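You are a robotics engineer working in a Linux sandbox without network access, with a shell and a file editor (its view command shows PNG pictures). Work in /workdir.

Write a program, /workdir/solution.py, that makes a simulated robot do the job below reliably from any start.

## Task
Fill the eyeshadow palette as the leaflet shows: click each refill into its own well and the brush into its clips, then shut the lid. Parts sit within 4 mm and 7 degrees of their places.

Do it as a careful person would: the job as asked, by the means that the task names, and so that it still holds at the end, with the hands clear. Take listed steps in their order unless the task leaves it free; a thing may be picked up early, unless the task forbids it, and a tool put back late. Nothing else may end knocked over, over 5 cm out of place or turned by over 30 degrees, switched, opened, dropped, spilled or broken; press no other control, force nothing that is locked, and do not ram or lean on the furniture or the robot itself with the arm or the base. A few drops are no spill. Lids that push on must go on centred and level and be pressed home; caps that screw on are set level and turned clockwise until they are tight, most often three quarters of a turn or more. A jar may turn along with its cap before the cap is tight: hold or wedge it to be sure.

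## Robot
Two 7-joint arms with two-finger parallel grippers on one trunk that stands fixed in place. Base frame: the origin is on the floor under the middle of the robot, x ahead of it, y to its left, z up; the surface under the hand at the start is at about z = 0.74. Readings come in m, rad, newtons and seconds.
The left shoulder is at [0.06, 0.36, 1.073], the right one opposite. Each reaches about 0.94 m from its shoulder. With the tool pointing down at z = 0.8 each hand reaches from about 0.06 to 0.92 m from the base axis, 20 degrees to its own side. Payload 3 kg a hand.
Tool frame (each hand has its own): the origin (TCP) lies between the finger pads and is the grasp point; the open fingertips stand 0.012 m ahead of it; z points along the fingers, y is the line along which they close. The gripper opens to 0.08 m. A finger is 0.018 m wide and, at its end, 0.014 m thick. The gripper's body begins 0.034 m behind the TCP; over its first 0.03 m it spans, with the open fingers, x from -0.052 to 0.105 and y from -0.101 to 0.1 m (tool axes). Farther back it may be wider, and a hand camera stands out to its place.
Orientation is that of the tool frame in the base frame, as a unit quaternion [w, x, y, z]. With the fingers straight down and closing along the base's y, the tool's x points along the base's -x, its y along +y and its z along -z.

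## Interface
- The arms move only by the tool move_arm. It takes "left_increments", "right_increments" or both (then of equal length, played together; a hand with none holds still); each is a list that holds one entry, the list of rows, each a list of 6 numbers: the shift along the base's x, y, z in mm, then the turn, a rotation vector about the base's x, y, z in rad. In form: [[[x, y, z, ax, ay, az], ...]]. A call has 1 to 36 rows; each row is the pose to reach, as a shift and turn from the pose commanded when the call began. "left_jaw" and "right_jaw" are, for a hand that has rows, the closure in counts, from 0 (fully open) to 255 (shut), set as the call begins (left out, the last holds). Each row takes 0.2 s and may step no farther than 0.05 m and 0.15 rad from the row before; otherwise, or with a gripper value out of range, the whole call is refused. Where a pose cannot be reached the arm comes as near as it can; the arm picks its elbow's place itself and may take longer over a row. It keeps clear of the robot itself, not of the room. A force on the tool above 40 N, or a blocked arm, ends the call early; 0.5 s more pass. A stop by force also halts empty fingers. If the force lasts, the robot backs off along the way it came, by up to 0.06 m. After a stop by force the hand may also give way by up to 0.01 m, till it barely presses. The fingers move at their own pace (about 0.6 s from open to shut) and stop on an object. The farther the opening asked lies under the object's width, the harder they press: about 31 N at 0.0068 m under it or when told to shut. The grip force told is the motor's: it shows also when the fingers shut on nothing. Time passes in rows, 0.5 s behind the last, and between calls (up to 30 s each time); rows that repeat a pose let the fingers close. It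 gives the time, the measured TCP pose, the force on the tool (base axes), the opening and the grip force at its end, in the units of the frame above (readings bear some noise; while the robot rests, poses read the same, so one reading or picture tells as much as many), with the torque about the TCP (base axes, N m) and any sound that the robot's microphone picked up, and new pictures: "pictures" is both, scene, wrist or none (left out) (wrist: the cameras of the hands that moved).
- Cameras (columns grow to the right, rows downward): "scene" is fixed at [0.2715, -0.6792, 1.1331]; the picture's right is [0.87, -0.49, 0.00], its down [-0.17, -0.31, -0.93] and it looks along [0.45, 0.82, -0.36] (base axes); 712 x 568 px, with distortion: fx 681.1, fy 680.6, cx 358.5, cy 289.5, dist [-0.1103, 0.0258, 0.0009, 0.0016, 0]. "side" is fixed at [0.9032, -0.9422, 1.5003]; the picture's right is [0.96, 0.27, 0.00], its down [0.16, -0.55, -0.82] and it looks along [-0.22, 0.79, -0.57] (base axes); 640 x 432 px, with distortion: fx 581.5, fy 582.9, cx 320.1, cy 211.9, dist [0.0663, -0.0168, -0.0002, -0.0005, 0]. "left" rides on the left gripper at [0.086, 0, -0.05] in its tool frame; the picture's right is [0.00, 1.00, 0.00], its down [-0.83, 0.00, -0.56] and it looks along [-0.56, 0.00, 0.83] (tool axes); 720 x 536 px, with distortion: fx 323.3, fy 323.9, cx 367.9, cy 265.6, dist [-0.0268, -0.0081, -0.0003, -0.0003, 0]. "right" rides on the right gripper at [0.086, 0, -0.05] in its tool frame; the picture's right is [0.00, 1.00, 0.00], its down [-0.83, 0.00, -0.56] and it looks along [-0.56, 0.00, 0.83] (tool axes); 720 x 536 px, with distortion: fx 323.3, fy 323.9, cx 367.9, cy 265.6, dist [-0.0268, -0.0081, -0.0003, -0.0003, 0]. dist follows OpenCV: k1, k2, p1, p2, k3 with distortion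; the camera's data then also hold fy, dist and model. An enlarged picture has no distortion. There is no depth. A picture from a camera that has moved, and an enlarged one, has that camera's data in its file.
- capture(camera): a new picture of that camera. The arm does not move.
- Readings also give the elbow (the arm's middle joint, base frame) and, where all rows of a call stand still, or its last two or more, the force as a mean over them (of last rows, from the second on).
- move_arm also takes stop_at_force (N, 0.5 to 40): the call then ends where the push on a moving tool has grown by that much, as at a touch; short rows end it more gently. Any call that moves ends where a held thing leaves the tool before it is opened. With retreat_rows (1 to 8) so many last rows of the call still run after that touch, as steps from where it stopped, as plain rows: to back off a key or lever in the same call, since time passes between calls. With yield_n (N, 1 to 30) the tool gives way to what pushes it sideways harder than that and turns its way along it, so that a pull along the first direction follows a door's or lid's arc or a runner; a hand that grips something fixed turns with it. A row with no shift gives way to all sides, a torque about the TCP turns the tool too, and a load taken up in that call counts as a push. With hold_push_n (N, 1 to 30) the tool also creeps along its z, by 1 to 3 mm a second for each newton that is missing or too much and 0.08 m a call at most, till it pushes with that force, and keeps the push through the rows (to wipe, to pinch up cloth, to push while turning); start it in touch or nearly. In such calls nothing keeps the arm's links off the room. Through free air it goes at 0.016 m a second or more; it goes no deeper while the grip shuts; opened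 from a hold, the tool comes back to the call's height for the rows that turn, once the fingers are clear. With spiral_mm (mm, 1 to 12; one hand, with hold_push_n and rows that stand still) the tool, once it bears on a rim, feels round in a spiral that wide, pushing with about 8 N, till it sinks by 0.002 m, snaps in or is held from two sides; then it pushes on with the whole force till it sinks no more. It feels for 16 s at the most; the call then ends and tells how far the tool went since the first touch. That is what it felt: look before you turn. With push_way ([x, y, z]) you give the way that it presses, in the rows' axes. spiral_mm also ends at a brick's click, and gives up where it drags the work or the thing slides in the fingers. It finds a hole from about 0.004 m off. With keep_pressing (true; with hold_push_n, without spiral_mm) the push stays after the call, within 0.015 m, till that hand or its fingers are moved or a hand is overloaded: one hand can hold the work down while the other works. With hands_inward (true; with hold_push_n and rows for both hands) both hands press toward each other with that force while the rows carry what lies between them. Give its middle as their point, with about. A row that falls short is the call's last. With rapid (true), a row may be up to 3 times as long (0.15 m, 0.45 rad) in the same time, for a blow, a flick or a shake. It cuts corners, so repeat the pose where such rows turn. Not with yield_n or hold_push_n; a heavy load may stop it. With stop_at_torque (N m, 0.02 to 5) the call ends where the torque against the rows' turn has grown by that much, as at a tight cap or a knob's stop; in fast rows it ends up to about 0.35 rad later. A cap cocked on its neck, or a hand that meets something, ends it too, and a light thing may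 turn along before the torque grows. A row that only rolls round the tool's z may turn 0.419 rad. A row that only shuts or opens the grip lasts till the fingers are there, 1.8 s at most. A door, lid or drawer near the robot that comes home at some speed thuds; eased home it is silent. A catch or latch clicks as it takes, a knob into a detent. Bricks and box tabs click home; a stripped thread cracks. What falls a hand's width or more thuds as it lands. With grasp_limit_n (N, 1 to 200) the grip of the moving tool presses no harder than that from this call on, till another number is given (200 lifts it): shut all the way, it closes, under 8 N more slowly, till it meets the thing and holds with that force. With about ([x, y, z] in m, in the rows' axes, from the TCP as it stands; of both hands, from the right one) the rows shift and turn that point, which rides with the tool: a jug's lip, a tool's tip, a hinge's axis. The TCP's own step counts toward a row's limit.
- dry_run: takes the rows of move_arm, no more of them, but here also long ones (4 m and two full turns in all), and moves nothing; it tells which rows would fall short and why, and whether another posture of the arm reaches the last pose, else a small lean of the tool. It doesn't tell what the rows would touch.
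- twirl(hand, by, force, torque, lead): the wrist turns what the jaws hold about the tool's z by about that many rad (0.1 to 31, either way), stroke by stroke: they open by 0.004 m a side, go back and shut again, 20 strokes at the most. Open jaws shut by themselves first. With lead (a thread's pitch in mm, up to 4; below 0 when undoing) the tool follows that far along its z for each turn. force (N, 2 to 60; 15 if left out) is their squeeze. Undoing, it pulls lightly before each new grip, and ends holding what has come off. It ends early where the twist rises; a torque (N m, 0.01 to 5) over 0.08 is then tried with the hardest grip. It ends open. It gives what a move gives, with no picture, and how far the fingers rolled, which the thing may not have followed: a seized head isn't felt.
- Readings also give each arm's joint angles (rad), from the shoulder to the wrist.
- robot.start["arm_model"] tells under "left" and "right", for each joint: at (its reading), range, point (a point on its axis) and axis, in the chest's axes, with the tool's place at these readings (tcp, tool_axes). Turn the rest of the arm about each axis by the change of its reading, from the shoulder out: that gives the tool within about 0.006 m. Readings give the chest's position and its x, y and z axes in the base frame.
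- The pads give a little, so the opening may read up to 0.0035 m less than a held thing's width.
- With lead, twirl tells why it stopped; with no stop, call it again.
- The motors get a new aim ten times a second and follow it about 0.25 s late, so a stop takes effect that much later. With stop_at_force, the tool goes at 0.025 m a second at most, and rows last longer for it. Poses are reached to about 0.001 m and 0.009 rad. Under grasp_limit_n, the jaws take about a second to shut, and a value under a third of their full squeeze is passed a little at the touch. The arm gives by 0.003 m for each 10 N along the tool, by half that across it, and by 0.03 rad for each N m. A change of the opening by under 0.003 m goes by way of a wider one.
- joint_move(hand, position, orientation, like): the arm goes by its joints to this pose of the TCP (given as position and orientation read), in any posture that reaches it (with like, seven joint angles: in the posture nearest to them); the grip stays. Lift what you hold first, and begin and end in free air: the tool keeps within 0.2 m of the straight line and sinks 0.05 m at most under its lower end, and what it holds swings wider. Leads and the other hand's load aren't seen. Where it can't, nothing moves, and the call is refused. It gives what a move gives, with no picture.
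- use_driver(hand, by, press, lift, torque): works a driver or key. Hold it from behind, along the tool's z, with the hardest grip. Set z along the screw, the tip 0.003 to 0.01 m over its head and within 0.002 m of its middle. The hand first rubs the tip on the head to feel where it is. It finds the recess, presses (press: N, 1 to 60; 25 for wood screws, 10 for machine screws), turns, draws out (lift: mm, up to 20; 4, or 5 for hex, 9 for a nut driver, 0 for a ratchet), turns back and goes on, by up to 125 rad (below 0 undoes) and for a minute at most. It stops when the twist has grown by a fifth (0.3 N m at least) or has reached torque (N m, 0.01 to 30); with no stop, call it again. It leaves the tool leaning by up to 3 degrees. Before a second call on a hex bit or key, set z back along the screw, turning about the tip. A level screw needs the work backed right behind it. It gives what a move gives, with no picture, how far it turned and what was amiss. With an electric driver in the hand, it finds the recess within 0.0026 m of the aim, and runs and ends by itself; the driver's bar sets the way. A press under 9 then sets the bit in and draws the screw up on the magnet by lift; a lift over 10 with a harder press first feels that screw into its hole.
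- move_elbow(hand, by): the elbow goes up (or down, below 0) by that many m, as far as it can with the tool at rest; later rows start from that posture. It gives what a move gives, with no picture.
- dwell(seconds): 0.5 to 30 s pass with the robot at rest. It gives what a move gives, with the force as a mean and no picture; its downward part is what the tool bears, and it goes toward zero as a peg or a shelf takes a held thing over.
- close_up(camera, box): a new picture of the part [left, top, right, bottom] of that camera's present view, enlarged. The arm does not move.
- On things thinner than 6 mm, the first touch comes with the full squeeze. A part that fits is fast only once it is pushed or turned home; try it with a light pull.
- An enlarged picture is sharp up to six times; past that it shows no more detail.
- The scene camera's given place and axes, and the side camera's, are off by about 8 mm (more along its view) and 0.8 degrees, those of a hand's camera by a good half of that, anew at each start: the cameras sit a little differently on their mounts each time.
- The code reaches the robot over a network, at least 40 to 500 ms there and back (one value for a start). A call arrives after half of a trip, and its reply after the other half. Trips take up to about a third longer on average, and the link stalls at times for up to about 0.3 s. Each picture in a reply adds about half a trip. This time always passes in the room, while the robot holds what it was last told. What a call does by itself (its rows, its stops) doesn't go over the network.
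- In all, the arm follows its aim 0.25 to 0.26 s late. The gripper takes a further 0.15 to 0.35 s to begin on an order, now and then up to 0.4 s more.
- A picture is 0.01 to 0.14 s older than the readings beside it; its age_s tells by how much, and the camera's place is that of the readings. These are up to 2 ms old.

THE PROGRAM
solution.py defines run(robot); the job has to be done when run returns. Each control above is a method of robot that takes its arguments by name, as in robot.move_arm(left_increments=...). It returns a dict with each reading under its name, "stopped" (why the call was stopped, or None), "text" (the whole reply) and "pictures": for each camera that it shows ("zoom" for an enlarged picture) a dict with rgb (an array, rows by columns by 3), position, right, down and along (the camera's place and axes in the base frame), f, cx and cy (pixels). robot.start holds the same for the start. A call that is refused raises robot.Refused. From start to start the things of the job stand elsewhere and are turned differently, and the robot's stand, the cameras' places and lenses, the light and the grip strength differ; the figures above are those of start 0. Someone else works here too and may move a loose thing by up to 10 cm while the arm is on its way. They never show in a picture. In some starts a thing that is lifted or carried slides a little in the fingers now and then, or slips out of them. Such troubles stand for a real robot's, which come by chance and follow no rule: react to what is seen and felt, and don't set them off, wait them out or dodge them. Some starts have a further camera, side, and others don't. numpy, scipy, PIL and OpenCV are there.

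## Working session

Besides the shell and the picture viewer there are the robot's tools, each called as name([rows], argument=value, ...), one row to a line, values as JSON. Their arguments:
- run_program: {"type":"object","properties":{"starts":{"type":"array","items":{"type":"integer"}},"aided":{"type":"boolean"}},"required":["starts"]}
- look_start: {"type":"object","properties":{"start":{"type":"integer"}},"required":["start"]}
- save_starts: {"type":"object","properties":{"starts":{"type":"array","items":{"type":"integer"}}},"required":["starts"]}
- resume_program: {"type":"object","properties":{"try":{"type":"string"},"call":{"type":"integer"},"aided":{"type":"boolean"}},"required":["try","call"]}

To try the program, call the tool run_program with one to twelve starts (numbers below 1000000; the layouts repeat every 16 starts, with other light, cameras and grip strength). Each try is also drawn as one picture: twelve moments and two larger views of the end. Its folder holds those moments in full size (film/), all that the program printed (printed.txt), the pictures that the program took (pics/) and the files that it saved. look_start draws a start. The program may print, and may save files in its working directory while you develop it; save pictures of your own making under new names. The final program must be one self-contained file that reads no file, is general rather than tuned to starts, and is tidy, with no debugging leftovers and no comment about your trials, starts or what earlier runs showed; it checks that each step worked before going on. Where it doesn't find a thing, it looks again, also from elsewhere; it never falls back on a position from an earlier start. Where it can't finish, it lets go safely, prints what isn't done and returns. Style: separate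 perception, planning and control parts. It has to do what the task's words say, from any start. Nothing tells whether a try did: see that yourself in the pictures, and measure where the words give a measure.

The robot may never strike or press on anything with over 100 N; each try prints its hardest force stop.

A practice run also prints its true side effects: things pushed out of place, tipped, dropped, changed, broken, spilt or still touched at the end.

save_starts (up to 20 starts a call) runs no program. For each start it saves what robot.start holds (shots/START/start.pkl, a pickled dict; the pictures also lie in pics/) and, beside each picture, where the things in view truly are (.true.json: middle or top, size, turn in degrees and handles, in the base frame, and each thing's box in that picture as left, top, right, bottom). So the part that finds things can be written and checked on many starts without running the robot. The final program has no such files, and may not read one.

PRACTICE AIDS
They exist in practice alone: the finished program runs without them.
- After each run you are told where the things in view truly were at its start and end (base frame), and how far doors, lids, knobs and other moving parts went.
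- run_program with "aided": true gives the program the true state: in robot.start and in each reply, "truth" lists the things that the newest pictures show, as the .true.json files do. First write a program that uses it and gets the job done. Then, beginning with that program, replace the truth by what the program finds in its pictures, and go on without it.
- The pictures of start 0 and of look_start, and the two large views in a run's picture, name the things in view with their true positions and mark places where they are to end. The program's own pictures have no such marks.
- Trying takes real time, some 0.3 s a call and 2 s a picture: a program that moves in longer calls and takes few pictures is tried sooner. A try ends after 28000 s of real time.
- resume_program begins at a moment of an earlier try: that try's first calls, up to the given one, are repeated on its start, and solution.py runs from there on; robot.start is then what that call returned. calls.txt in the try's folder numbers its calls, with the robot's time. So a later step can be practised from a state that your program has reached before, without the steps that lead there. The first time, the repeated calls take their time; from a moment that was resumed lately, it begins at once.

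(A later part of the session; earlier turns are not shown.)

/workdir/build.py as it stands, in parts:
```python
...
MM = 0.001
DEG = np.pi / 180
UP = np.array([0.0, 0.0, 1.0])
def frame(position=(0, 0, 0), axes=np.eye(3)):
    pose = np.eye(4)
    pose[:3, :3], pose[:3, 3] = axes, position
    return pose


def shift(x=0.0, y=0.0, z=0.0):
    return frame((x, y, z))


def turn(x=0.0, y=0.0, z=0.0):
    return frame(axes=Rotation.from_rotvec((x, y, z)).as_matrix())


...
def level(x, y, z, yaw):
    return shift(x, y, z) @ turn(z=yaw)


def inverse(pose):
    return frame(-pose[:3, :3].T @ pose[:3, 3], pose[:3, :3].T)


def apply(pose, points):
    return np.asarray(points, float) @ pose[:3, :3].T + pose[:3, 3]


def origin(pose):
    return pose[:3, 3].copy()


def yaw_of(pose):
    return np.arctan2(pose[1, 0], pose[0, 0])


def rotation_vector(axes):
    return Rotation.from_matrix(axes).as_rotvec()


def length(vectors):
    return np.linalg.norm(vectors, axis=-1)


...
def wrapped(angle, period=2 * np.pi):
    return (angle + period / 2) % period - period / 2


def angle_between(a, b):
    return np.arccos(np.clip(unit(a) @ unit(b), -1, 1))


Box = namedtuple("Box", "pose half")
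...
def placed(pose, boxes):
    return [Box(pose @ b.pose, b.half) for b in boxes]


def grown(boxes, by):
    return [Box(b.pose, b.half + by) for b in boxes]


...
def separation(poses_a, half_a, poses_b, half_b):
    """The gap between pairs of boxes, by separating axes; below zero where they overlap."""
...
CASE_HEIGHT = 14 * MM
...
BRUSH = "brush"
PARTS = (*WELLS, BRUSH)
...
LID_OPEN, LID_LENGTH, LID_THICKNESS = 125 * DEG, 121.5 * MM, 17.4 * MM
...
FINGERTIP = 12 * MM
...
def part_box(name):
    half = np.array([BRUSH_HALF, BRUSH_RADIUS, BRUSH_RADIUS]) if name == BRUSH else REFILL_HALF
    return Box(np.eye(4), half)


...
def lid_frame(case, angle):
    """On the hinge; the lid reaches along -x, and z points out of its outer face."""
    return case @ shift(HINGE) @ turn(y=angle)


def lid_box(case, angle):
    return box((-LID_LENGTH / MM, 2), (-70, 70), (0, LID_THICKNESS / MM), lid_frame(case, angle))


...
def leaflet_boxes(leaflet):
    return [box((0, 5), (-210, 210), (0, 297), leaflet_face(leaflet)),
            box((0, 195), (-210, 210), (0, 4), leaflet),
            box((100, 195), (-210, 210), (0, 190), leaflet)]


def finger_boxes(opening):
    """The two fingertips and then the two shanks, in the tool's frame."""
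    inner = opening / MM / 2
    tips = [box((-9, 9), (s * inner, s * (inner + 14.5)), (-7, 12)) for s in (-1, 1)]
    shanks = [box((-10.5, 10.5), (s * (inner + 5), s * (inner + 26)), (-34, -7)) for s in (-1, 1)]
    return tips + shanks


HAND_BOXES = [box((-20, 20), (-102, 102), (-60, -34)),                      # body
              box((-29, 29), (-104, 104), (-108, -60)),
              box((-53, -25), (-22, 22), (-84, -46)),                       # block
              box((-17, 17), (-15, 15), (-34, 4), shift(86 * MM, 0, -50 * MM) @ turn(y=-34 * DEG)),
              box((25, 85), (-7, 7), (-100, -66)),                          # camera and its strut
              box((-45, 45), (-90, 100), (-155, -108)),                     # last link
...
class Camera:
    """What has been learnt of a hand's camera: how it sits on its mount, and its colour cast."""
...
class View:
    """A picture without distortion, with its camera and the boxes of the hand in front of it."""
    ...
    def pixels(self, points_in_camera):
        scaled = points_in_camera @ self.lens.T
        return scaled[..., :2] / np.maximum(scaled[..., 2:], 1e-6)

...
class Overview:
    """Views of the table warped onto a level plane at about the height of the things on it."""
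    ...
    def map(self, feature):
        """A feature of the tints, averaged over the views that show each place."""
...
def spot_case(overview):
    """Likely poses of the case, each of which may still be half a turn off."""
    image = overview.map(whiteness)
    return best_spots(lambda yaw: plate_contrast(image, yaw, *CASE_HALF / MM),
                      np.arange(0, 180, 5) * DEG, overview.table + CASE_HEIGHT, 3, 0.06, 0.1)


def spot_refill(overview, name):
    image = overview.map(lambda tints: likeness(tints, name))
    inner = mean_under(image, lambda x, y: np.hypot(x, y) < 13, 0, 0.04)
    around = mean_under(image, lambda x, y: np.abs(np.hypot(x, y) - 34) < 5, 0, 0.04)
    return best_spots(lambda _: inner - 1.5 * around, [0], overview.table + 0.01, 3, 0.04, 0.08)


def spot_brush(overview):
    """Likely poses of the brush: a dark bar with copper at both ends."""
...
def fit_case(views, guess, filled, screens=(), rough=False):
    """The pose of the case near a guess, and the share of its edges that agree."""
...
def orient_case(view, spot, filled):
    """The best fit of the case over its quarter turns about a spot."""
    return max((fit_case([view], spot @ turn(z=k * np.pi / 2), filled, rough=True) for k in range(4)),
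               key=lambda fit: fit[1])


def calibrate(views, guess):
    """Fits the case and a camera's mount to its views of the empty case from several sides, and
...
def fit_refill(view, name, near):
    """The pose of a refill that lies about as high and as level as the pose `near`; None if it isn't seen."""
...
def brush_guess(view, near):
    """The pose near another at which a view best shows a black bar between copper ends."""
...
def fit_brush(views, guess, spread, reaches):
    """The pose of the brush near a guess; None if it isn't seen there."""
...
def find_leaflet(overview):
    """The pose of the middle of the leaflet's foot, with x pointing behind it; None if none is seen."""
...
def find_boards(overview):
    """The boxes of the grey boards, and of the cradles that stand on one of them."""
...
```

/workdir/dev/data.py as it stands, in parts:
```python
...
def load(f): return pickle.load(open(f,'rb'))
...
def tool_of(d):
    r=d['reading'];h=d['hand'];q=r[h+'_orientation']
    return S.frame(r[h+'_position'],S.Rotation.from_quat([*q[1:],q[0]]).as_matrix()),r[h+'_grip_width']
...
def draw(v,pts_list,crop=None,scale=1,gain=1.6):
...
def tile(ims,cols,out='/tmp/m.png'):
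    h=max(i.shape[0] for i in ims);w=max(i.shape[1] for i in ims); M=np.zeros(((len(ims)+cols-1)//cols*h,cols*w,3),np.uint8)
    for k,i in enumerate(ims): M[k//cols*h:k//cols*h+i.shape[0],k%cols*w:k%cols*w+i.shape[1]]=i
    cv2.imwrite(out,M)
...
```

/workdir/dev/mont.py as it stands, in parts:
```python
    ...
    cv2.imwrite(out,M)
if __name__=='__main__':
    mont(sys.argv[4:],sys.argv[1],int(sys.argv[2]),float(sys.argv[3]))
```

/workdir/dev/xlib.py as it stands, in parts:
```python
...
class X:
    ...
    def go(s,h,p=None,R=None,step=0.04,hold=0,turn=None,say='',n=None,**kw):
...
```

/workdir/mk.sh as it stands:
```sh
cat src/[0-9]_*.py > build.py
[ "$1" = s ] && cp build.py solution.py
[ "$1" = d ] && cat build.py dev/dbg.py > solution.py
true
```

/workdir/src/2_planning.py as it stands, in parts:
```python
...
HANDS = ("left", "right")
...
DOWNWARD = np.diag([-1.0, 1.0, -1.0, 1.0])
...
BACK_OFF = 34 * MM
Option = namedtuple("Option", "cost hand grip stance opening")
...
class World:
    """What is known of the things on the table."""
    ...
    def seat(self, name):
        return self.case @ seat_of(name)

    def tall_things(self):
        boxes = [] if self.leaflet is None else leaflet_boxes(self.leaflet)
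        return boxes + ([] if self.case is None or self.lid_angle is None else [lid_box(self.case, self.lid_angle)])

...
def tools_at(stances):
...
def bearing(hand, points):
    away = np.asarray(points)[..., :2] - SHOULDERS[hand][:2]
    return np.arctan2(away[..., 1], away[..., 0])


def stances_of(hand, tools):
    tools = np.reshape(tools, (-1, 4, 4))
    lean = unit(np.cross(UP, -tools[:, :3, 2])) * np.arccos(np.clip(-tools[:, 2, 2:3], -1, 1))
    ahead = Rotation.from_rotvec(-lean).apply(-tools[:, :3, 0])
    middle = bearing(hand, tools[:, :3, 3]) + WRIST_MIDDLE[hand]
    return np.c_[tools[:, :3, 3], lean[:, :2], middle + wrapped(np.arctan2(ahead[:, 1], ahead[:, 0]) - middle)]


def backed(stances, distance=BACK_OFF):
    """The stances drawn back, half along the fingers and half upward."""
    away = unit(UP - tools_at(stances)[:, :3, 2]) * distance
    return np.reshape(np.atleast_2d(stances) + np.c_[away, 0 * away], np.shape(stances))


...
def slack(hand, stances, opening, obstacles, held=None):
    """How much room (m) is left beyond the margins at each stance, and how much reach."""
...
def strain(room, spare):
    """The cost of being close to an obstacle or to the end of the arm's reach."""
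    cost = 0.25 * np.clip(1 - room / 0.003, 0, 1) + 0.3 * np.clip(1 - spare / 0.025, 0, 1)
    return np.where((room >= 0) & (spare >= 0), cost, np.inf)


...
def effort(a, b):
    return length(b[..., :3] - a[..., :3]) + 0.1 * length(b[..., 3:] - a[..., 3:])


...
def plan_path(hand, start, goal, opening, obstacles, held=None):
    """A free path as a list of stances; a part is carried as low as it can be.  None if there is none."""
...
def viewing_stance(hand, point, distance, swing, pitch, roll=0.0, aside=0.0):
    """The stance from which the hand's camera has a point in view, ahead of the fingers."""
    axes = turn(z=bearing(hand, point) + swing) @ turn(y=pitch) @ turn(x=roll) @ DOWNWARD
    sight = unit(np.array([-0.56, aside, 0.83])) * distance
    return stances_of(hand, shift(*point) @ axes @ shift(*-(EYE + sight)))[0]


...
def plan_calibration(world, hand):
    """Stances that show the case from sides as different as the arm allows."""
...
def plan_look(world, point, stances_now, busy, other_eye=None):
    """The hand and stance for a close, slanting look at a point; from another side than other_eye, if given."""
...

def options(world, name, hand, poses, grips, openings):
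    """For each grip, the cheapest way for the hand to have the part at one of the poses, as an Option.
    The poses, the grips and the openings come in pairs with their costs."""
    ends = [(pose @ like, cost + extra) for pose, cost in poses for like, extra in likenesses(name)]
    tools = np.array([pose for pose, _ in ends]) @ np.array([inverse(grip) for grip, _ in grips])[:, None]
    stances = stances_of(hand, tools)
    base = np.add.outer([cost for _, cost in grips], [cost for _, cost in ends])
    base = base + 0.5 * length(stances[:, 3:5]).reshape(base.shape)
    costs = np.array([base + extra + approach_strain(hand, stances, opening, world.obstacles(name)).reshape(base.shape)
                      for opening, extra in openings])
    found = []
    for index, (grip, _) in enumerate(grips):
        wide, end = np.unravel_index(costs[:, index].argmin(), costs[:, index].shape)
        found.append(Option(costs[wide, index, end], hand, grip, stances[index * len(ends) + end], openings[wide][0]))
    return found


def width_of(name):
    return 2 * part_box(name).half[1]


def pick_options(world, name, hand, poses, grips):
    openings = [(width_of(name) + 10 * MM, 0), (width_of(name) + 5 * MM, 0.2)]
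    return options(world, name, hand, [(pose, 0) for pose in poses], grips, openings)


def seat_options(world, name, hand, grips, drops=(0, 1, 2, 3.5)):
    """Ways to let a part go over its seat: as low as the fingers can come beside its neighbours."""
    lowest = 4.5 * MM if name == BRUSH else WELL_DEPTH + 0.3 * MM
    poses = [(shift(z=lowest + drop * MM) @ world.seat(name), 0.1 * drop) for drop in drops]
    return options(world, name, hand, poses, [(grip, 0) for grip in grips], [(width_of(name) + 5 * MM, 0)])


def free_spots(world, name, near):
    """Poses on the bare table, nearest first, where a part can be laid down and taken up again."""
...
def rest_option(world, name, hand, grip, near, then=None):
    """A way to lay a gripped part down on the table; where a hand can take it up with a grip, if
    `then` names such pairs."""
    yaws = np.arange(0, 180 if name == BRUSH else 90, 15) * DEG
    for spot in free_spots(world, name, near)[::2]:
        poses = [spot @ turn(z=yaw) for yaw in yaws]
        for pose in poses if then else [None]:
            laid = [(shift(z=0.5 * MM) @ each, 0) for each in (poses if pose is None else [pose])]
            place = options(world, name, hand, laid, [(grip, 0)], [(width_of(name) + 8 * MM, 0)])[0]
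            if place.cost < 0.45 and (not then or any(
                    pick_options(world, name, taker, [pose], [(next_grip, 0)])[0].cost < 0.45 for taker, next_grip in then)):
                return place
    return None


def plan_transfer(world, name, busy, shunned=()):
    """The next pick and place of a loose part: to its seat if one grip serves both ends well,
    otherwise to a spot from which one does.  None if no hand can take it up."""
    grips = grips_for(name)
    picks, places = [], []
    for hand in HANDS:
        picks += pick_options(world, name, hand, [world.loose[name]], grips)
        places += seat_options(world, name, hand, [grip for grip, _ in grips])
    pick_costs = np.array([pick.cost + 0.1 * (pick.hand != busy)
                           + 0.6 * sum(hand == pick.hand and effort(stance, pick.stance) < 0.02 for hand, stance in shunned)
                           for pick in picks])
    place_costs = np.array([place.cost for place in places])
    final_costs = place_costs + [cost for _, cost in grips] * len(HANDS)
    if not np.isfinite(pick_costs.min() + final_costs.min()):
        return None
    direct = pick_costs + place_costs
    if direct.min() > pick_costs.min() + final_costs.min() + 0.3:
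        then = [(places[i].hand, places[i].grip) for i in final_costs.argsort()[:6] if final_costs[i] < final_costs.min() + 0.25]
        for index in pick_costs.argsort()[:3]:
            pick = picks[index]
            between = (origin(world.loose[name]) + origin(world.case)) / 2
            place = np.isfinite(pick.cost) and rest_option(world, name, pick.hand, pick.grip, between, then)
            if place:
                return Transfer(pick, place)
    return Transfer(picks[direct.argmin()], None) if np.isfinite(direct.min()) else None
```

View /tmp/m.png

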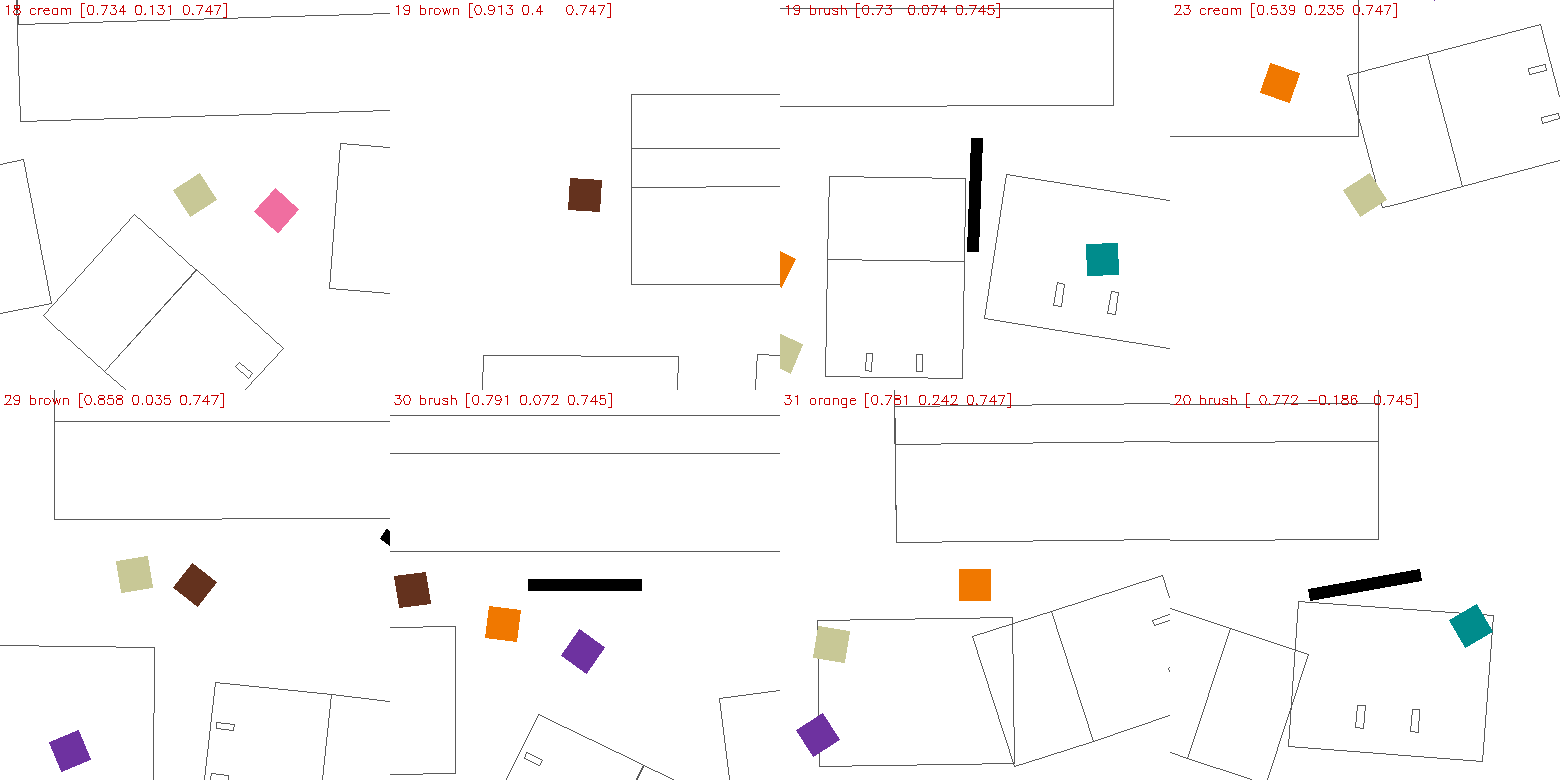

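```bash
cd /workdir && python3 - <<'E'
p='src/2_planning.py'; s=open(p).read()
s=s.replace('''def options(world, name, hand, poses, grips, openings):
    """For each grip, the cheapest way for the hand to have the part at one of the poses, as an Option.
    The poses, the grips and the openings come in pairs with their costs."""''','''def options(world, name, hand, poses, grips, openings, near=None):
    """For each grip, the cheapest way for the hand to have the part at one of the poses, as an Option.
    The poses, the grips and the openings come in pairs with their costs; a yaw like near's is preferred."""''')
s=s.replace('''    base = base + 0.5 * length(stances[:, 3:5]).reshape(base.shape)
''','''    turning = 0 if near is None else np.abs(stances[:, 5] - near[5])
    base = base + (0.5 * length(stances[:, 3:5]) + 0.02 * turning).reshape(base.shape)
''')
s=s.replace('''def pick_options(world, name, hand, poses, grips):
    openings = [(width_of(name) + 10 * MM, 0), (width_of(name) + 5 * MM, 0.2)]
    return options(world, name, hand, [(pose, 0) for pose in poses], grips, openings)''','''def pick_options(world, name, hand, pose, grips, near=None):
    """Ways to take a part up with grips that all meet it equally askew."""
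    askew = np.abs(grips[0][0][1, 0])
    square = np.sqrt(1 - askew ** 2)
    width = (width_of(name) + 18 * MM * askew) / square if name == BRUSH else width_of(name) * (square + askew)
    return options(world, name, hand, [(pose, 0)], grips, [(width + 10 * MM, 0), (width + 5 * MM, 0.2)], near)''')
s=s.replace("def seat_options(world, name, hand, grips, drops=(0, 1, 2, 3.5)):","def seat_options(world, name, hand, grips, drops=(0, 1, 2, 3.5), near=None):").replace("[(width_of(name) + 5 * MM, 0)])\n\n\ndef free","[(width_of(name) + 5 * MM, 0)], near)\n\n\ndef free")
s=s.replace("pick_options(world, name, taker, [pose], [(next_grip, 0)])","pick_options(world, name, taker, pose, [(next_grip, 0)])")
s=s.replace('''        picks += pick_options(world, name, hand, [world.loose[name]], grips)
        places += seat_options(world, name, hand, [grip for grip, _ in grips])''','''        places += seat_options(world, name, hand, [grip for grip, _ in grips])
        near = min(places[-len(grips):], key=lambda place: place.cost).stance
        picks += pick_options(world, name, hand, world.loose[name], grips, near)''')
s+='''

def plan_press(world, name, pose, stances_now, busy):
    """The way to set the shut fingertips on the middle of a part's top."""
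    top = part_box(name).half[2]
    grips = [(inverse(shift(-7.5 * MM * np.sign(pitch) * -np.cos(pitch), 0, top + MM + 9 * MM * abs(np.sin(pitch)))
                      @ turn(y=pitch) @ DOWNWARD @ shift(z=-FINGERTIP)), abs(pitch))
             for pitch in np.arange(-32, 41, 8) * DEG]
    found = [option for hand in HANDS for option in options(world, name, hand, [(pose, 0)], grips, [(0, 0)], stances_now[hand])]
    return min(found, key=lambda option: option.cost + 0.3 * (option.hand != busy))


# ---- the lid -------------------------------------------------------------------------

LID_ANGLES = np.r_[np.arange(LID_OPEN / DEG + 7, 4, -3), 3, 0] * DEG


def lid_sweep(world, hand, axes, aside):
    """The stances at which shut fingertips, held with these axes, just touch the outside of the lid
    at each of LID_ANGLES.  They start deep behind its edge and slide toward it, so as not to jam."""
    lids = np.array([lid_frame(world.case, angle) for angle in LID_ANGLES])
    overhang = np.clip(-lids[:, :3, 2] @ -axes[:3, 2], 0, 1)
    tips = np.c_[14 * MM * np.sqrt(1 - overhang ** 2) - LID_LENGTH, 0 * overhang + aside, 0 * overhang + LID_THICKNESS]
    tools = np.tile(axes @ shift(z=-FINGERTIP), (len(lids), 1, 1))
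    tools[:, :3, 3] += (lids[:, :3, :3] @ tips[..., None])[..., 0] + lids[:, :3, 3]
    lid_boxes = [lid_box(world.case, angle) for angle in LID_ANGLES]
    poses, halves = np.array([b.pose for b in lid_boxes]), np.array([b.half for b in lid_boxes])
    for step in 0.02 * 0.5 ** np.arange(9):
        gap = np.min([separation(tools @ b.pose, np.tile(b.half, (len(lids), 1)), poses, halves) for b in finger_boxes(0)], 0)
        tools[:, :3, 3] -= np.sign(gap)[:, None] * step * lids[:, :3, 2]
    body = np.min([separation(tools @ b.pose, np.tile(b.half, (len(lids), 1)), poses, halves) for b in HAND_BOXES], 0)
    return stances_of(hand, tools), body.min() - 5 * MM


def plan_lid(world, busy):
    """Ways to push the lid shut, as a hand and its stances at LID_ANGLES; best first."""
    obstacles = [b for b in world.obstacles() if not np.allclose(b.pose, lid_box(world.case, world.lid_angle).pose)]
    plans = []
    for hand, quarter, lean, aside in itertools.product(HANDS, range(4), np.arange(0, 31, 10) * DEG, (0, -0.03, 0.03)):
        way = bearing(hand, origin(world.case))
        axes = turn(lean * np.sin(way), -lean * np.cos(way)) @ turn(z=yaw_of(world.case) + quarter * np.pi / 2) @ DOWNWARD
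        stances, room_at_lid = lid_sweep(world, hand, axes, aside)
        room, spare = slack(hand, np.vstack([stances, backed(stances[0])]), 0.0, obstacles)
        cost = strain(min(room.min(), room_at_lid), spare.min()) + lean + 5 * abs(aside) + 0.1 * (quarter % 2) + 0.1 * (hand != busy)
        if np.isfinite(cost) and np.ptp(stances[:, 5]) < 1:
            plans.append((cost, hand, stances))
    return [plan[1:] for plan in sorted(plans, key=lambda plan: plan[0])]
'''
open(p,'w').write(s)
E
cat > src/3_control.py <<'E'


# ======================================================================================
# Control.  Stances become rows of move_arm, and what comes back is checked.
# ======================================================================================

WIDEST = 0.08
FAST, CARRYING, SLOW, CREEPING, PRESSING = 40 * MM, 22 * MM, 6 * MM, 2 * MM, 0.5 * MM    # per row


class Setback(Exception):
    """A step did not go as planned."""


class Link:
    """The robot, with its latest readings and the sounds that it has heard."""

    def __init__(self, robot):
        self.robot, self.readings, self.sounds = robot, robot.start, []

    def call(self, control, **arguments):
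        try:
            reply = getattr(self.robot, control)(**arguments)
        except self.robot.Refused as refusal:
            raise Setback(f"the robot refused {control}: {refusal}") from None
        if "left_position" in reply:
            self.readings = reply
        self.sounds += [line for line in reply["text"].splitlines() if line.startswith("heard")]
        return reply

    def heard(self, *words):
        return any(word in sound for sound in self.sounds for word in words)


class Arm:
    """One arm with its gripper and camera."""

    def __init__(self, link, hand):
        self.link, self.hand, self.camera = link, hand, Camera()
        self.whole_view = self.camera_in_tool = None

    @property
    def tool(self):
        w, x, y, z = self.link.readings[self.hand + "_orientation"]
        return frame(self.link.readings[self.hand + "_position"], Rotation.from_quat([x, y, z, w]).as_matrix())

    @property
    def stance(self):
        return stances_of(self.hand, self.tool)[0]

    @property
    def opening(self):
        return self.link.readings[self.hand + "_grip_width"]

    def holds(self, name):
        squeezing = self.link.readings[self.hand + "_gripper_force"] > 5
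        return squeezing and self.opening > 0.7 * width_of(name)

    def play(self, tools, opening=None, stop_at_force=None):
        """One call through these poses of the tool; tells why it was stopped, if it was."""
        now = self.tool
        rows = [[*(tool[:3, 3] - now[:3, 3]) / MM, *rotation_vector(tool[:3, :3] @ now[:3, :3].T)] for tool in tools]
        arguments = {self.hand + "_increments": [np.array(rows).tolist()]}
        if opening is not None:
            arguments[self.hand + "_jaw"] = round(255 * float(np.clip(1 - opening / WIDEST, 0, 1)))
        if stop_at_force is not None:
            arguments["stop_at_force"] = stop_at_force
        return self.link.call("move_arm", **arguments)["stopped"]

    def move(self, goal, pace, opening=None, stop_at_force=None):
        """Straight to a stance, easing in and out."""
        start = self.stance
        rows = 1.5 * max(length(goal[:3] - start[:3]) / pace, length(goal[3:] - start[3:]) / min(0.11, 8 * pace))
        pieces = int(rows / 30) + 1
        times = np.linspace(0, 1, int(rows / pieces) + 3)[1:]
        for piece in range(pieces):
            shares = (piece + 3 * times ** 2 - 2 * times ** 3) / pieces
            stopped = self.play(tools_at(start + np.outer(shares, goal - start)), opening, stop_at_force)
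            if stopped:
                raise Setback(f"the {self.hand} arm was stopped: {stopped}")
        if effort(self.stance, goal) > 8 * MM:
            raise Setback(f"the {self.hand} arm fell short")

    def set_fingers(self, opening):
        self.play([self.tool] * 2, opening)

    def press(self, direction, travel, force):
        """Creeps along a direction until it meets this force; tells whether it did."""
        steps = np.arange(1, min(int(travel / PRESSING), 36) + 1) * PRESSING
        return bool(self.play([shift(*direction * step) @ self.tool for step in steps], stop_at_force=force))

    def view_of(self, picture, allowance):
        boxes = grown(finger_boxes(self.opening) + HAND_BOXES[:1], allowance)
        return View(picture, self.camera, placed(self.tool, boxes))

    def look(self):
        self.whole_view = self.view_of(self.link.call("capture", camera=self.hand)["pictures"][self.hand], 5 * MM)
        self.camera_in_tool = inverse(self.tool) @ self.whole_view.told
        return self.whole_view

    def look_at(self, point, radius):
        """An enlarged picture of what lies within a radius of a point."""
        if self.whole_view is None:
            self.look()
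        seen = apply(inverse(self.tool @ self.camera_in_tool @ self.camera.mount), point)
        size = np.array(self.whole_view.raw.shape[1::-1])
        half = size / 2 * np.clip(2 * radius * self.whole_view.lens[0, 0] / max(seen[2], 0.02) / size[1], 1 / 6, 0.95)
        middle = np.clip(self.whole_view.pixels(seen), half, size - half)
        part = [int(value) for value in (*(middle - half), *(middle + half))]
        return self.view_of(self.link.call("close_up", camera=self.hand, box=part)["pictures"]["zoom"], MM)
E
cat > src/4_job.py <<'E'


# ======================================================================================
# The job.
# ======================================================================================

PARKED = {"left": np.array([0.36, 0.42, 1.05, 0, 0, 0]), "right": np.array([0.36, -0.42, 1.05, 0, 0, 0])}
SURVEYS = [{"left": [(0.55, 0.27, 1.12, 0, 0.2, 0), (0.66, 0.33, 1.08, 0, -0.05, 0)],
            "right": [(0.55, -0.17, 1.12, 0, 0.2, 0), (0.66, -0.22, 1.08, 0, -0.05, 0)]},
           {"left": [(0.66, 0.42, 1.06, 0.15, 0.1, -0.8), (0.62, 0.1, 1.06, 0, 0.35, -0.3)],
            "right": [(0.66, -0.35, 1.06, -0.15, 0.1, 0.8), (0.68, -0.05, 1.06, 0, 0.1, 0.2)]}]
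ATTEMPTS = 14


class Job:
    def __init__(self, robot):
        self.link = Link(robot)
        self.arms = {hand: Arm(self.link, hand) for hand in HANDS}
        self.world = World()
        self.busy = None            # the hand that works; the other one is parked
        self.held = None            # the name of the part in the busy hand, and its grip
        self.unsure = set()         # parts that may not lie where the world has them

    @property
    def arm(self):
        return self.arms[self.busy]

    def stances(self):
        return {hand: arm.stance for hand, arm in self.arms.items()}

    # ---- getting about ---------------------------------------------------------------

    def use(self, hand):
        """Makes a hand the busy one, after parking the other."""
        other = HANDS[1 - HANDS.index(hand)]
        if effort(self.arms[other].stance, PARKED[other]) > 0.02:
            self.busy = other
            self.travel(PARKED[other], WIDEST)
        self.busy = hand

    def travel(self, goal, opening=None):
        """Takes the busy hand to a stance by a free path, and its fingers to an opening."""
        name, grip = self.held or (None, None)
        held = Box(grip, part_box(name).half) if name else None
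        obstacles = self.world.obstacles(name)
        if opening is not None and slack(self.busy, self.arm.stance, opening, obstacles)[0][0] < 0:
            self.arm.move(backed(self.arm.stance, 0.02), SLOW)
        path = plan_path(self.busy, self.arm.stance, goal, max(self.arm.opening, opening or 0), obstacles, held)
        if path is None:
            raise Setback(f"no free path for the {self.busy} hand")
        for stance in path:
            self.arm.move(stance, CARRYING if name else FAST, opening)
            if name and not self.arm.holds(name):
                raise Setback(f"the {name} slipped out of the fingers")
        if opening is not None and abs(self.arm.opening - opening) > 2 * MM:
            self.arm.set_fingers(opening)

    def descend(self, stance):
        """The last stretch to a stance, feeling for anything in the way."""
        self.arm.move(backed(stance, BACK_OFF / 2), SLOW)
        self.arm.move(stance, CREEPING * 1.5, stop_at_force=7)

    def back_off(self):
        self.arm.move(backed(self.arm.stance), SLOW)

    # ---- finding things --------------------------------------------------------------

    def survey(self, round_):
        """Whole views of the table from both hands; from other places in every other round."""
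        views = []
        for hand in sorted(HANDS, key=lambda hand: hand != self.busy):
            self.use(hand)
            for stance in SURVEYS[round_ % len(SURVEYS)][hand]:
                self.travel(np.array(stance), WIDEST)
                views.append(self.arm.look())
        return views

    def find_case(self, views):
        world = self.world
        for spot in spot_case(Overview(views, world.table, grown(world.tall_things(), 0.012))):
            self.use("left" if spot[1, 3] > 0 else "right")
            self.travel(viewing_stance(self.busy, origin(spot), 0.34, 0, -0.1), WIDEST)
            case, agreeing = orient_case(self.arm.look_at(origin(spot), 0.11), spot, world.seated)
            if agreeing > 0.65:
                return case
        return None

    def calibrate_cameras(self):
        cases = []
        for hand in sorted(HANDS, key=lambda hand: hand != self.busy):
            self.use(hand)
            views = []
            for stance in plan_calibration(self.world, hand):
                self.travel(stance, WIDEST)
                views.append(self.arm.look_at(origin(self.world.case), 0.1))
            case, agreeing = calibrate(views, self.world.case) if len(views) > 2 else (None, 0)
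            if agreeing <= 0.6:
                raise Setback(f"the {hand} camera could not be calibrated on the case")
            cases.append(case)
        self.world.case = frame((origin(cases[0]) + origin(cases[1])) / 2, cases[1][:3, :3])
        self.world.table = self.world.case[2, 3] - CASE_HEIGHT

    def overview_of(self, views):
        leaflet = [] if self.world.leaflet is None else leaflet_boxes(self.world.leaflet)
        return Overview(views, self.world.table, grown(leaflet, 6 * MM))

    def explore(self, round_):
        """Finds the leaflet, the case, the boards and the parts."""
        world = self.world
        views = self.survey(round_)
        world.case = None
        world.leaflet = find_leaflet(Overview(views, world.table))
        world.case = self.find_case(views)
        if world.case is None:
            raise Setback("the case was not found")
        self.calibrate_cameras()
        world.leaflet = find_leaflet(Overview(views, world.table))
        overview = self.overview_of(views)
        world.boards = find_boards(overview)
        spots = {name: self.spots_of(overview, name) for name in PARTS}
        for name in sorted(PARTS, key=lambda name: spots[name][0][1, 3] if spots[name] else 0, reverse=self.busy == "left"):
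            self.examine(name, spots[name])

    @staticmethod
    def spots_of(overview, name):
        return spot_brush(overview) if name == BRUSH else spot_refill(overview, name)

    def close_view(self, point, radius, other_eye=None):
        hand, stance = plan_look(self.world, point, self.stances(), self.busy, other_eye)
        if hand is None:
            raise Setback("no hand can get a look")
        self.use(hand)
        self.travel(stance, WIDEST)
        return self.arm.look_at(point, radius)

    def examine(self, name, spots):
        """Looks closely at the spots in turn until the part's pose is found; tells whether it was."""
        self.world.loose.pop(name, None)
        for spot in spots:
            view = self.close_view(origin(spot), 0.075 if name == BRUSH else 0.045)
            if name == BRUSH:
                guess = brush_guess(view, spot)
                views = [view, self.close_view(origin(guess), 0.065, origin(view.pose))]
                pose = fit_brush(views, guess, [5, 5, 7, 0.01, 8, 4], [8, 5, 3, 1.5, 1])
            else:
                pose = fit_refill(view, name, level(*origin(spot), 0))
            if pose is not None and 2 * MM < pose[2, 3] - self.world.table < 45 * MM:
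                self.world.loose[name] = pose
                self.unsure.discard(name)
                return True
        return False

    def locate(self, name, round_):
        """Makes sure where a part lies: where it was last, or else anywhere on the table."""
        if name in self.world.loose and (name not in self.unsure or self.examine(name, [self.world.loose[name]])):
            return
        if not self.examine(name, self.spots_of(self.overview_of(self.survey(round_)), name)):
            raise Setback(f"the {name} was not found")

    def measure(self, name, near, radius=0.04):
        """The pose of a part close to the fingers, and the view that shows it."""
        view = self.arm.look_at(origin(near), max(radius, 0.055) if name == BRUSH else radius)
        if name == BRUSH:
            return fit_brush([view], brush_guess(view, near), [4, 3, 1, 0.01, 2, 3], [4, 2.5, 1.5, 1]), view
        return fit_refill(view, name, near), view

    # ---- moving a part ---------------------------------------------------------------

    def pick(self, name, option):
        """Takes a part up, after one more look at it from just above."""
        self.use(option.hand)
        self.travel(backed(option.stance), option.opening)
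        self.unsure.add(name)
        pose, _ = self.measure(name, self.world.loose[name])
        if pose is None:
            del self.world.loose[name]
            raise Setback(f"the {name} is no longer where it was")
        self.world.loose[name] = pose
        final = pick_options(self.world, name, option.hand, pose, [(option.grip, 0)], option.stance)[0]
        if not np.isfinite(final.cost) or effort(final.stance, option.stance) > 0.02:
            raise Setback(f"the {name} lies otherwise than expected")
        if abs(final.opening - option.opening) > 2 * MM:
            self.arm.set_fingers(final.opening)
        self.descend(final.stance)
        self.held = name, option.grip
        self.arm.set_fingers(0)
        self.back_off()
        if not self.arm.holds(name):
            raise Setback(f"the fingers missed the {name}")

    def let_go(self, opening):
        name, grip = self.held
        self.world.loose[name] = self.arm.tool @ grip
        self.arm.set_fingers(max(opening, self.arm.opening + 5 * MM))
        self.held = None
        self.back_off()

    def lay_down(self, option):
        self.travel(backed(option.stance))
        self.descend(option.stance)
        self.let_go(option.opening)

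    def aim_at_seat(self, name, near):
        """Measures the held part and the case in one picture; gives the way to let go, from there."""
        world = self.world
        pose, view = self.measure(name, self.arm.tool @ self.held[1], 0.055)
        if pose is None:
            raise Setback(f"the {name} is not seen between the fingers")
        self.held = name, inverse(self.arm.tool) @ pose
        case, agreeing = fit_case([view], world.case, world.seated, [Box(pose, part_box(name).half + MM)])
        if agreeing < 0.5:
            self.unsure.add("case")
            raise Setback("the case is no longer where it was")
        world.case = case
        option = seat_options(world, name, self.busy, [self.held[1]], np.arange(0, 5, 0.5), near)[0]
        if not np.isfinite(option.cost) or effort(option.stance, near) > 0.06:
            raise Setback(f"the {name} sits too badly in the fingers")
        return option

    def set_in(self, name):
        """Carries the held part to its seat, lines it up by sight and lets it go."""
        option = seat_options(self.world, name, self.busy, [self.held[1]], near=self.arm.stance)[0]
        self.travel(option.stance + np.r_[0, 0, 0.02, 0, 0, 0])
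        option = self.aim_at_seat(name, option.stance)
        self.arm.move(option.stance + np.r_[0, 0, 0.008, 0, 0, 0], SLOW)
        for _ in range(4):
            self.arm.move(option.stance, CREEPING)
            option = self.aim_at_seat(name, option.stance)
            miss = inverse(tools_at(option.stance)[0] @ option.grip) @ self.arm.tool @ option.grip
            if length(miss[:2, 3] * [0.3 if name == BRUSH else 1, 1]) < 0.5 * MM and abs(yaw_of(miss)) < DEG and miss[2, 3] < 0.8 * MM:
                break
        self.link.sounds.clear()
        self.let_go(option.opening)

    def offset_from_seat(self, name, pose):
        """How far a part lies beside and above its seat, and how far it is turned from it."""
        miss = inverse(self.world.seat(name)) @ pose
        turned = np.arccos(min(1, abs(miss[0, 0]))) if name == BRUSH else max(abs(wrapped(yaw_of(miss), np.pi / 2)), angle_between(miss[:3, 2], UP))
        return length(miss[:2, 3]), miss[2, 3], turned

    def lies_in_seat(self, name):
        beside, above, turned = self.offset_from_seat(name, self.world.loose[name])
        return beside < 3 * MM and above < 7 * MM and turned < 12 * DEG

    def click_home(self, name):
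        """Presses a part that lies in its seat until it snaps, and sees that it is down."""
        option = plan_press(self.world, name, self.world.loose[name], self.stances(), self.busy)
        if not np.isfinite(option.cost):
            raise Setback(f"no hand can press the {name}")
        self.use(option.hand)
        self.travel(backed(option.stance, 0.015), 0)
        self.unsure.add(name)
        self.arm.move(option.stance + np.r_[0, 0, MM, 0, 0, 0], SLOW)
        for force in (4, 8):
            self.arm.press(-UP, 0.014, force)
            if self.link.heard("snap", "click"):
                break
        self.back_off()
        if not self.link.heard("snap", "click"):
            raise Setback(f"the {name} did not snap in")
        del self.world.loose[name]
        self.world.seated.append(name)

    def fill(self, name, attempt, shunned):
        """One try at getting a part from where it lies into its seat."""
        self.locate(name, attempt)
        if not self.lies_in_seat(name):
            transfer = plan_transfer(self.world, name, self.busy, shunned)
            if transfer is None:
                raise Setback(f"no hand can take up the {name}")
            shunned.append((transfer.pick.hand, transfer.pick.stance))
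            self.pick(name, transfer.pick)
            if transfer.place is not None:
                self.lay_down(transfer.place)
                return
            self.set_in(name)
            pose, _ = self.measure(name, self.world.seat(name))
            if pose is None:
                raise Setback(f"the {name} is not seen in its seat")
            self.world.loose[name] = pose
        if self.lies_in_seat(name):
            self.click_home(name)

    # ---- the lid ---------------------------------------------------------------------

    def shut_lid(self, attempt):
        plans = plan_lid(self.world, self.busy)
        if not plans:
            raise Setback("no hand can get behind the lid")
        hand, stances = plans[attempt // 2 % len(plans)]
        self.use(hand)
        self.travel(backed(stances[0]), 0)
        self.descend(stances[0])
        self.link.sounds.clear()
        for stretch in np.array_split(stances[1:-1], 3):
            if self.arm.play(tools_at(stretch), stop_at_force=12):
                raise Setback("the lid does not give way")
        for force in (5, 10):
            self.arm.press(-UP, 0.014, force)
            if self.link.heard("snap", "click"):
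                break
        down = self.arm.stance[2] < stances[-1][2] + 2 * MM
        self.back_off()
        if not (down and self.link.heard("snap", "click")):
            raise Setback("the lid did not click shut")
        self.world.lid_angle = 0.0

    # ---- the whole -------------------------------------------------------------------

    def recover(self):
        """After a setback: the hand comes clear, and what it still holds is laid down."""
        if self.held and self.arm.holds(self.held[0]):
            self.back_off()
            option = rest_option(self.world, self.held[0], self.busy, self.held[1], origin(self.arm.tool))
            if option is not None:
                self.lay_down(option)
        elif self.held:
            self.world.loose.pop(self.held[0], None)
            self.held = None
        if self.busy and self.arm.stance[2] < self.world.table + 0.05:
            self.back_off()

    def persist(self, step, done):
        """Repeats a step, with the number of the attempt, until it is done."""
        troubled = False
        for attempt in range(ATTEMPTS):
            try:
                if troubled:
                    self.recover()
                troubled = False
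                step(attempt)
            except Setback as setback:
                print(f"setback: {setback}")
                troubled = True
            if done():
                return True
        return False

    def do(self):
        """Does the steps in their order; gives those that are not done."""
        world = self.world
        steps = [("finding the things", self.explore, lambda: bool(world.loose))]
        steps += [(name, lambda attempt, name=name, shunned=[]: self.fill(name, attempt, shunned),
                   lambda name=name: name in world.seated) for name in PARTS]
        steps += [("shutting the lid", self.shut_lid, lambda: world.lid_angle == 0)]
        for index, (title, step, done) in enumerate(steps):
            if not self.persist(step, done):
                return [title for title, _, _ in steps[index:]]
            print(f"done: {title}")
        return []

    def finish(self):
        self.recover()
        self.travel(PARKED[self.busy], WIDEST)


def run(robot):
    job = Job(robot)
    left_over = job.do()
    job.finish()
    print("not done: " + ", ".join(left_over) if left_over else "the palette is filled and shut")
E
cat > dev/dbg.py <<'E'


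# ---- development hooks
import pickle, traceback
np.set_printoptions(precision=2, suppress=True, linewidth=170)
DBG = dict(n=0, job=None, truth={})
def _wrap(cls, name, after=None, before=None):
    orig = getattr(cls, name)
    def f(self, *a, **k):
        if before: before(self, *a, **k)
        r = orig(self, *a, **k)
        if after: after(self, r, *a, **k)
        return r
    setattr(cls, name, f)
def _call(link, reply, control, **k):
    DBG['n'] += 1
    for t in reply.get('truth') or []: DBG['truth'][t['name'].replace(' eyeshadow refill', '').replace('eyeshadow ', '')] = t
    extra = [l for l in reply['text'].split('\n') if l.startswith('heard') or 'short' in l or 'note' in l]
    if reply.get('stopped') or extra: print('   call', DBG['n'], control, str(reply.get('stopped'))[:90], [e[:100] for e in extra])
    for cam, pic in (reply.get('pictures') or {}).items():
        j = DBG['job']; w = j.world
        info = {k2: v for k2, v in pic.items() if k2 != 'rgb'}; info['png'] = cv2.imencode('.png', pic['rgb'])[1]
        pickle.dump(dict(pic=info, hand=k['camera'], reading={a: b for a, b in link.readings.items() if a not in ('pictures', 'arm_model')}, truth=dict(DBG['truth']),
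                         cams={h: (a.camera.mount, a.camera.white) for h, a in j.arms.items()}, held=j.held,
                         world=dict(table=w.table, case=w.case, leaflet=w.leaflet, boards=[tuple(b) for b in w.boards], loose=dict(w.loose), seated=list(w.seated))),
                    open(f"v{DBG['n']:03d}.pkl", 'wb'))
_wrap(Link, 'call', _call)
def _init(self, r, *a): DBG['job'] = self
_wrap(Job, '__init__', _init)
def _p(T): return 'None' if T is None else f"{(origin(T)*1000).round(1)} tilt {np.degrees(angle_between(T[:3,2],UP)):.1f} yaw {np.degrees(yaw_of(T)):.0f}"
_wrap(Job, 'examine', lambda s, r, n, spots: print(' examine', DBG['n'], n, len(spots), _p(s.world.loose.get(n)), DBG['truth'].get(n, {}).get('centre', '')))
_wrap(Job, 'calibrate_cameras', lambda s, r: print(' calib', _p(s.world.case), [(a.camera.mount[:3, 3] * 1000).round(1) for a in s.arms.values()]))
def _g(grip): g = inverse(grip); return f"grip{(grip[:3,3]*1000).round(1)} p{np.degrees(np.arcsin(-g[0,2] if abs(g[0,0])>abs(g[1,0]) else -g[1,2])):.1f}"
_wrap(Job, 'pick', lambda s, r, n, o: print('  held w', s.arm.opening, _p(s.world.loose[n])), lambda s, n, o: print(' pick', DBG['n'], n, o.hand, _g(o.grip), o.stance, round(o.cost, 2)))
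def _aim(s, o, n, near):
    miss = inverse(tools_at(o.stance)[0] @ o.grip) @ s.arm.tool @ o.grip
    print('  aim', DBG['n'], _g(o.grip), 'miss', (miss[:3, 3] * 1000).round(2), np.degrees(rotation_vector(miss[:3, :3])).round(1), 'drop', round(((tools_at(o.stance)[0] @ o.grip)[2, 3] - s.world.seat(n)[2, 3]) * 1000, 1))
_wrap(Job, 'aim_at_seat', _aim)
_wrap(Job, 'click_home', None, lambda s, n: print('  before press', (np.array(s.offset_from_seat(n, s.world.loose[n])) * [1000, 1000, 57.3]).round(2)))
_wrap(Arm, 'press', lambda s, r, *a: print('  press', r, s.stance[2].round(4), s.link.readings[s.hand + '_force']))
_wrap(Job, 'lay_down', None, lambda s, o: print(' lay', DBG['n'], o.stance))
E
sh mk.sh d; python3 -c "import solution"
```

```text
(no output)
```

run_program(starts=[21], aided=true)

```text
start 21: the program ran to its end; ended at 428 s after 209 calls; force stops 0; side effects: none; picture: runs/011_start21/film.png
truly, at the start (base frame, m): palette case middle [0.661, -0.056, 0.751], turned -82.0 degrees; cream eyeshadow refill middle [0.695, 0.189, 0.756], turned -74.0 degrees; pink eyeshadow refill middle [0.544, -0.307, 0.747], turned 83.0 degrees; purple eyeshadow refill middle [0.639, 0.073, 0.747], turned -9.0 degrees; orange eyeshadow refill middle [0.683, 0.336, 0.747], turned 109.0 degrees; brown eyeshadow refill middle [0.601, 0.215, 0.747], turned 96.0 degrees; teal eyeshadow refill middle [0.688, -0.398, 0.747], turned -22.0 degrees; eyeshadow brush middle [0.725, -0.286, 0.754], turned 4.0 degrees; brush board middle [0.663, -0.26, 0.75], turned -87.0 degrees; refill board middle [0.695, 0.211, 0.744], turned -87.0 degrees; palette lid middle [0.768, -0.041, 0.797], turned to 125.0 degrees (shut 0.0, open 125.0); palette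 leaflet middle [0.9, 0.064, 0.873], turned -91.0 degrees
truly, at the end (base frame, m): palette case middle [0.661, -0.056, 0.751], turned -82.0 degrees; cream eyeshadow refill middle [0.695, 0.189, 0.756], turned -74.0 degrees; pink eyeshadow refill middle [0.544, -0.307, 0.747], turned 83.0 degrees; purple eyeshadow refill middle [0.695, -0.068, 0.761], turned -48.0 degrees; orange eyeshadow refill middle [0.683, 0.336, 0.747], turned 109.0 degrees; brown eyeshadow refill middle [0.601, 0.215, 0.747], turned 96.0 degrees; teal eyeshadow refill middle [0.688, -0.398, 0.747], turned -22.0 degrees; eyeshadow brush middle [0.725, -0.286, 0.754], turned 4.0 degrees
truly, parts that move: palette lid turns from 0 (shut) to 125 (open) degrees: 125 at the start, 125 to 125 on the way, 125 at the end
0.215, 0.747]
 examine 43 cream 3 [695.1 189.7 756.2] tilt 0.2 yaw 16 [0.695, 0.189, 0.756]
 examine 45 purple 1 [638.8  72.9 747.2] tilt 0.1 yaw 81 [0.639, 0.073, 0.747]
 examine 50 brush 3 [ 724.4 -285.9  753.3] tilt 1.1 yaw 4 [0.725, -0.286, 0.754]
 examine 52 pink 1 [ 543.9 -307.3  746.1] tilt 0.1 yaw 83 [0.544, -0.307, 0.747]
 examine 54 teal 1 [ 688.5 -397.8  746.1] tilt 0.2 yaw 68 [0.688, -0.398, 0.747]
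done: finding the things
 pick 54 purple right grip[ 0.  0. 10.] p-0.0 [0.64 0.07 0.76 0.   0.   1.41] 0.2
  held w 0.0313 [638.7  72.5 746.1] tilt 0.1 yaw 81
setback: the purple is not seen between the fingers
 lay 66 [ 0.66  0.06  0.76  0.   -0.    0.  ]
 examine 73 purple 1 [659.6  59.9 746.3] tilt 0.0 yaw 0 [0.66, 0.06, 0.747]
 pick 73 purple right grip[ 0.  0. 10.] p-0.0 [ 0.66  0.06  0.76 -0.   -0.    0.  ] 0.18
  held w 0.0311 [659.7  59.7 746.3] tilt 0.1 yaw 0
setback: the purple is not seen between the fingers
 lay 82 [ 0.66  0.06  0.76  0.   -0.    0.  ]
 examine 89 purple 1 [659.   60.4 746.2] tilt 0.1 yaw -0 [0.659, 0.06, 0.747]
 pick 89 purple left grip[-0.1  0.  11.1] p-8.0 [ 0.66  0.06  0.76 -0.   -0.14 -0.  ] 0.42
  held w 0.0311 [659.3  60.4 747.7] tilt 0.0 yaw 0
  aim 98 grip[ 7.2 -2.4 14.9] p-36.0 miss [-6.27 -2.73 14.91] [ 0.7 27.8  5. ] drop 5.3
setback: the purple is not seen between the fingers
setback: the purple slipped out of the fingers
 examine 114 purple 1 None [0.695, -0.068, 0.761]
setback: the purple was not found
 examine 125 purple 1 None [0.695, -0.068, 0.761]
setback: the purple was not found
 examine 136 purple 1 None [0.695, -0.068, 0.761]
setback: the purple was not found
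 examine 147 purple 1 None [0.695, -0.068, 0.761]
setback: the purple was not found
 examine 158 purple 1 None [0.695, -0.068, 0.761]
setback: the purple was not found
 examine 169 purple 1 None [0.695, -0.068, 0.761]
setback: the purple was not found
 examine 180 purple 1 None [0.695, -0.068, 0.761]
setback: the purple was not found
 examine 191 purple 1 None [0.695, -0.068, 0.761]
setback: the purple was not found
 examine 202 purple 1 None [0.695, -0.068, 0.761]
setback: the purple was not found
   call 208 move_arm stopped in row 13 (left hand): the arm was blocked (forearm on something outside); the com []
setback: the left arm was stopped: stopped in row 13 (left hand): the arm was blocked (forearm on something outside); the commanded pose is now the measured one
not done: purple, pink, cream, teal, brown, orange, brush, shutting the lid
```

```bash
cd /workdir && cat >> dev/data.py <<'E'
def dview(f):
    "view dumped by dbg.py -> (view, world, dict)"
    d=load(f); d['pic']['rgb']=cv2.imdecode(d['pic']['png'],1); cams={}
    for h,(m,w) in d['cams'].items(): cams[h]=S.Camera(); cams[h].mount=m; cams[h].white=w
    T,wd=tool_of(d); v=S.View(d['pic'],cams[d['hand']],S.placed(T,S.grown(S.finger_boxes(wd)+S.HAND_BOXES[:1],.005 if d['pic'].get('dist') is not None else .001))); v.d=d; v.tool=T
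    w=S.World(); w.__dict__.update(d['world']); w.boards=[S.Box(*b) for b in w.boards]
    return v,w,d
def show(run,ns,cols=3,scale=.7,gain=1.4):
    ims=[]
    for n in ns:
        v,w,d=dview(f'/workdir/runs/{run}/v{n:03d}.pkl'); im=draw(v,[],None,scale,gain); cv2.putText(im,str(n),(3,16),0,.55,(0,255,255),1); ims.append(im)
    tile(ims,cols)
if __name__=='__main__': show(sys.argv[1],list(map(int,sys.argv[2:])),3 if len(sys.argv)<9 else 4,.7 if len(sys.argv)<9 else .55)
E
ls runs/011_start21 | tr '\n' ' ' | cut -c1-900; echo; tail -8 runs/011_start21/calls.txt | cut -c1-250; sed -n 57,66p runs/011_start21/calls.txt | cut -c1-200
```

```text
calls.txt film film.png pics printed.txt solution.py v003.pkl v005.pkl v008.pkl v010.pkl v012.pkl v014.pkl v016.pkl v018.pkl v020.pkl v022.pkl v024.pkl v027.pkl v029.pkl v031.pkl v033.pkl v035.pkl v037.pkl v039.pkl v041.pkl v043.pkl v045.pkl v048.pkl v050.pkl v052.pkl v054.pkl v057.pkl v065.pkl v073.pkl v075.pkl v081.pkl v089.pkl v092.pkl v098.pkl v101.pkl v105.pkl v107.pkl v110.pkl v112.pkl v114.pkl v116.pkl v118.pkl v121.pkl v123.pkl v125.pkl v127.pkl v129.pkl v132.pkl v134.pkl v136.pkl v138.pkl v140.pkl v143.pkl v145.pkl v147.pkl v149.pkl v151.pkl v154.pkl v156.pkl v158.pkl v160.pkl v162.pkl v165.pkl v167.pkl v169.pkl v171.pkl v173.pkl v176.pkl v178.pkl v180.pkl v182.pkl v184.pkl v187.pkl v189.pkl v191.pkl v193.pkl v195.pkl v198.pkl v200.pkl v202.pkl v204.pkl v206.pkl 

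202 409.5 s close_up
203 413.4 s move_arm
204 413.5 s capture
205 416.8 s move_arm
206 417.1 s capture
207 421.9 s move_arm
208 425.0 s move_arm
209 428.0 s move_arm
57 116.9 s close_up
58 118.9 s move_arm
59 121.5 s move_arm
60 123.0 s move_arm
61 125.6 s move_arm
62 126.6 s move_arm
63 129.1 s move_arm
64 133.5 s move_arm
65 133.6 s close_up
66 136.5 s move_arm
```

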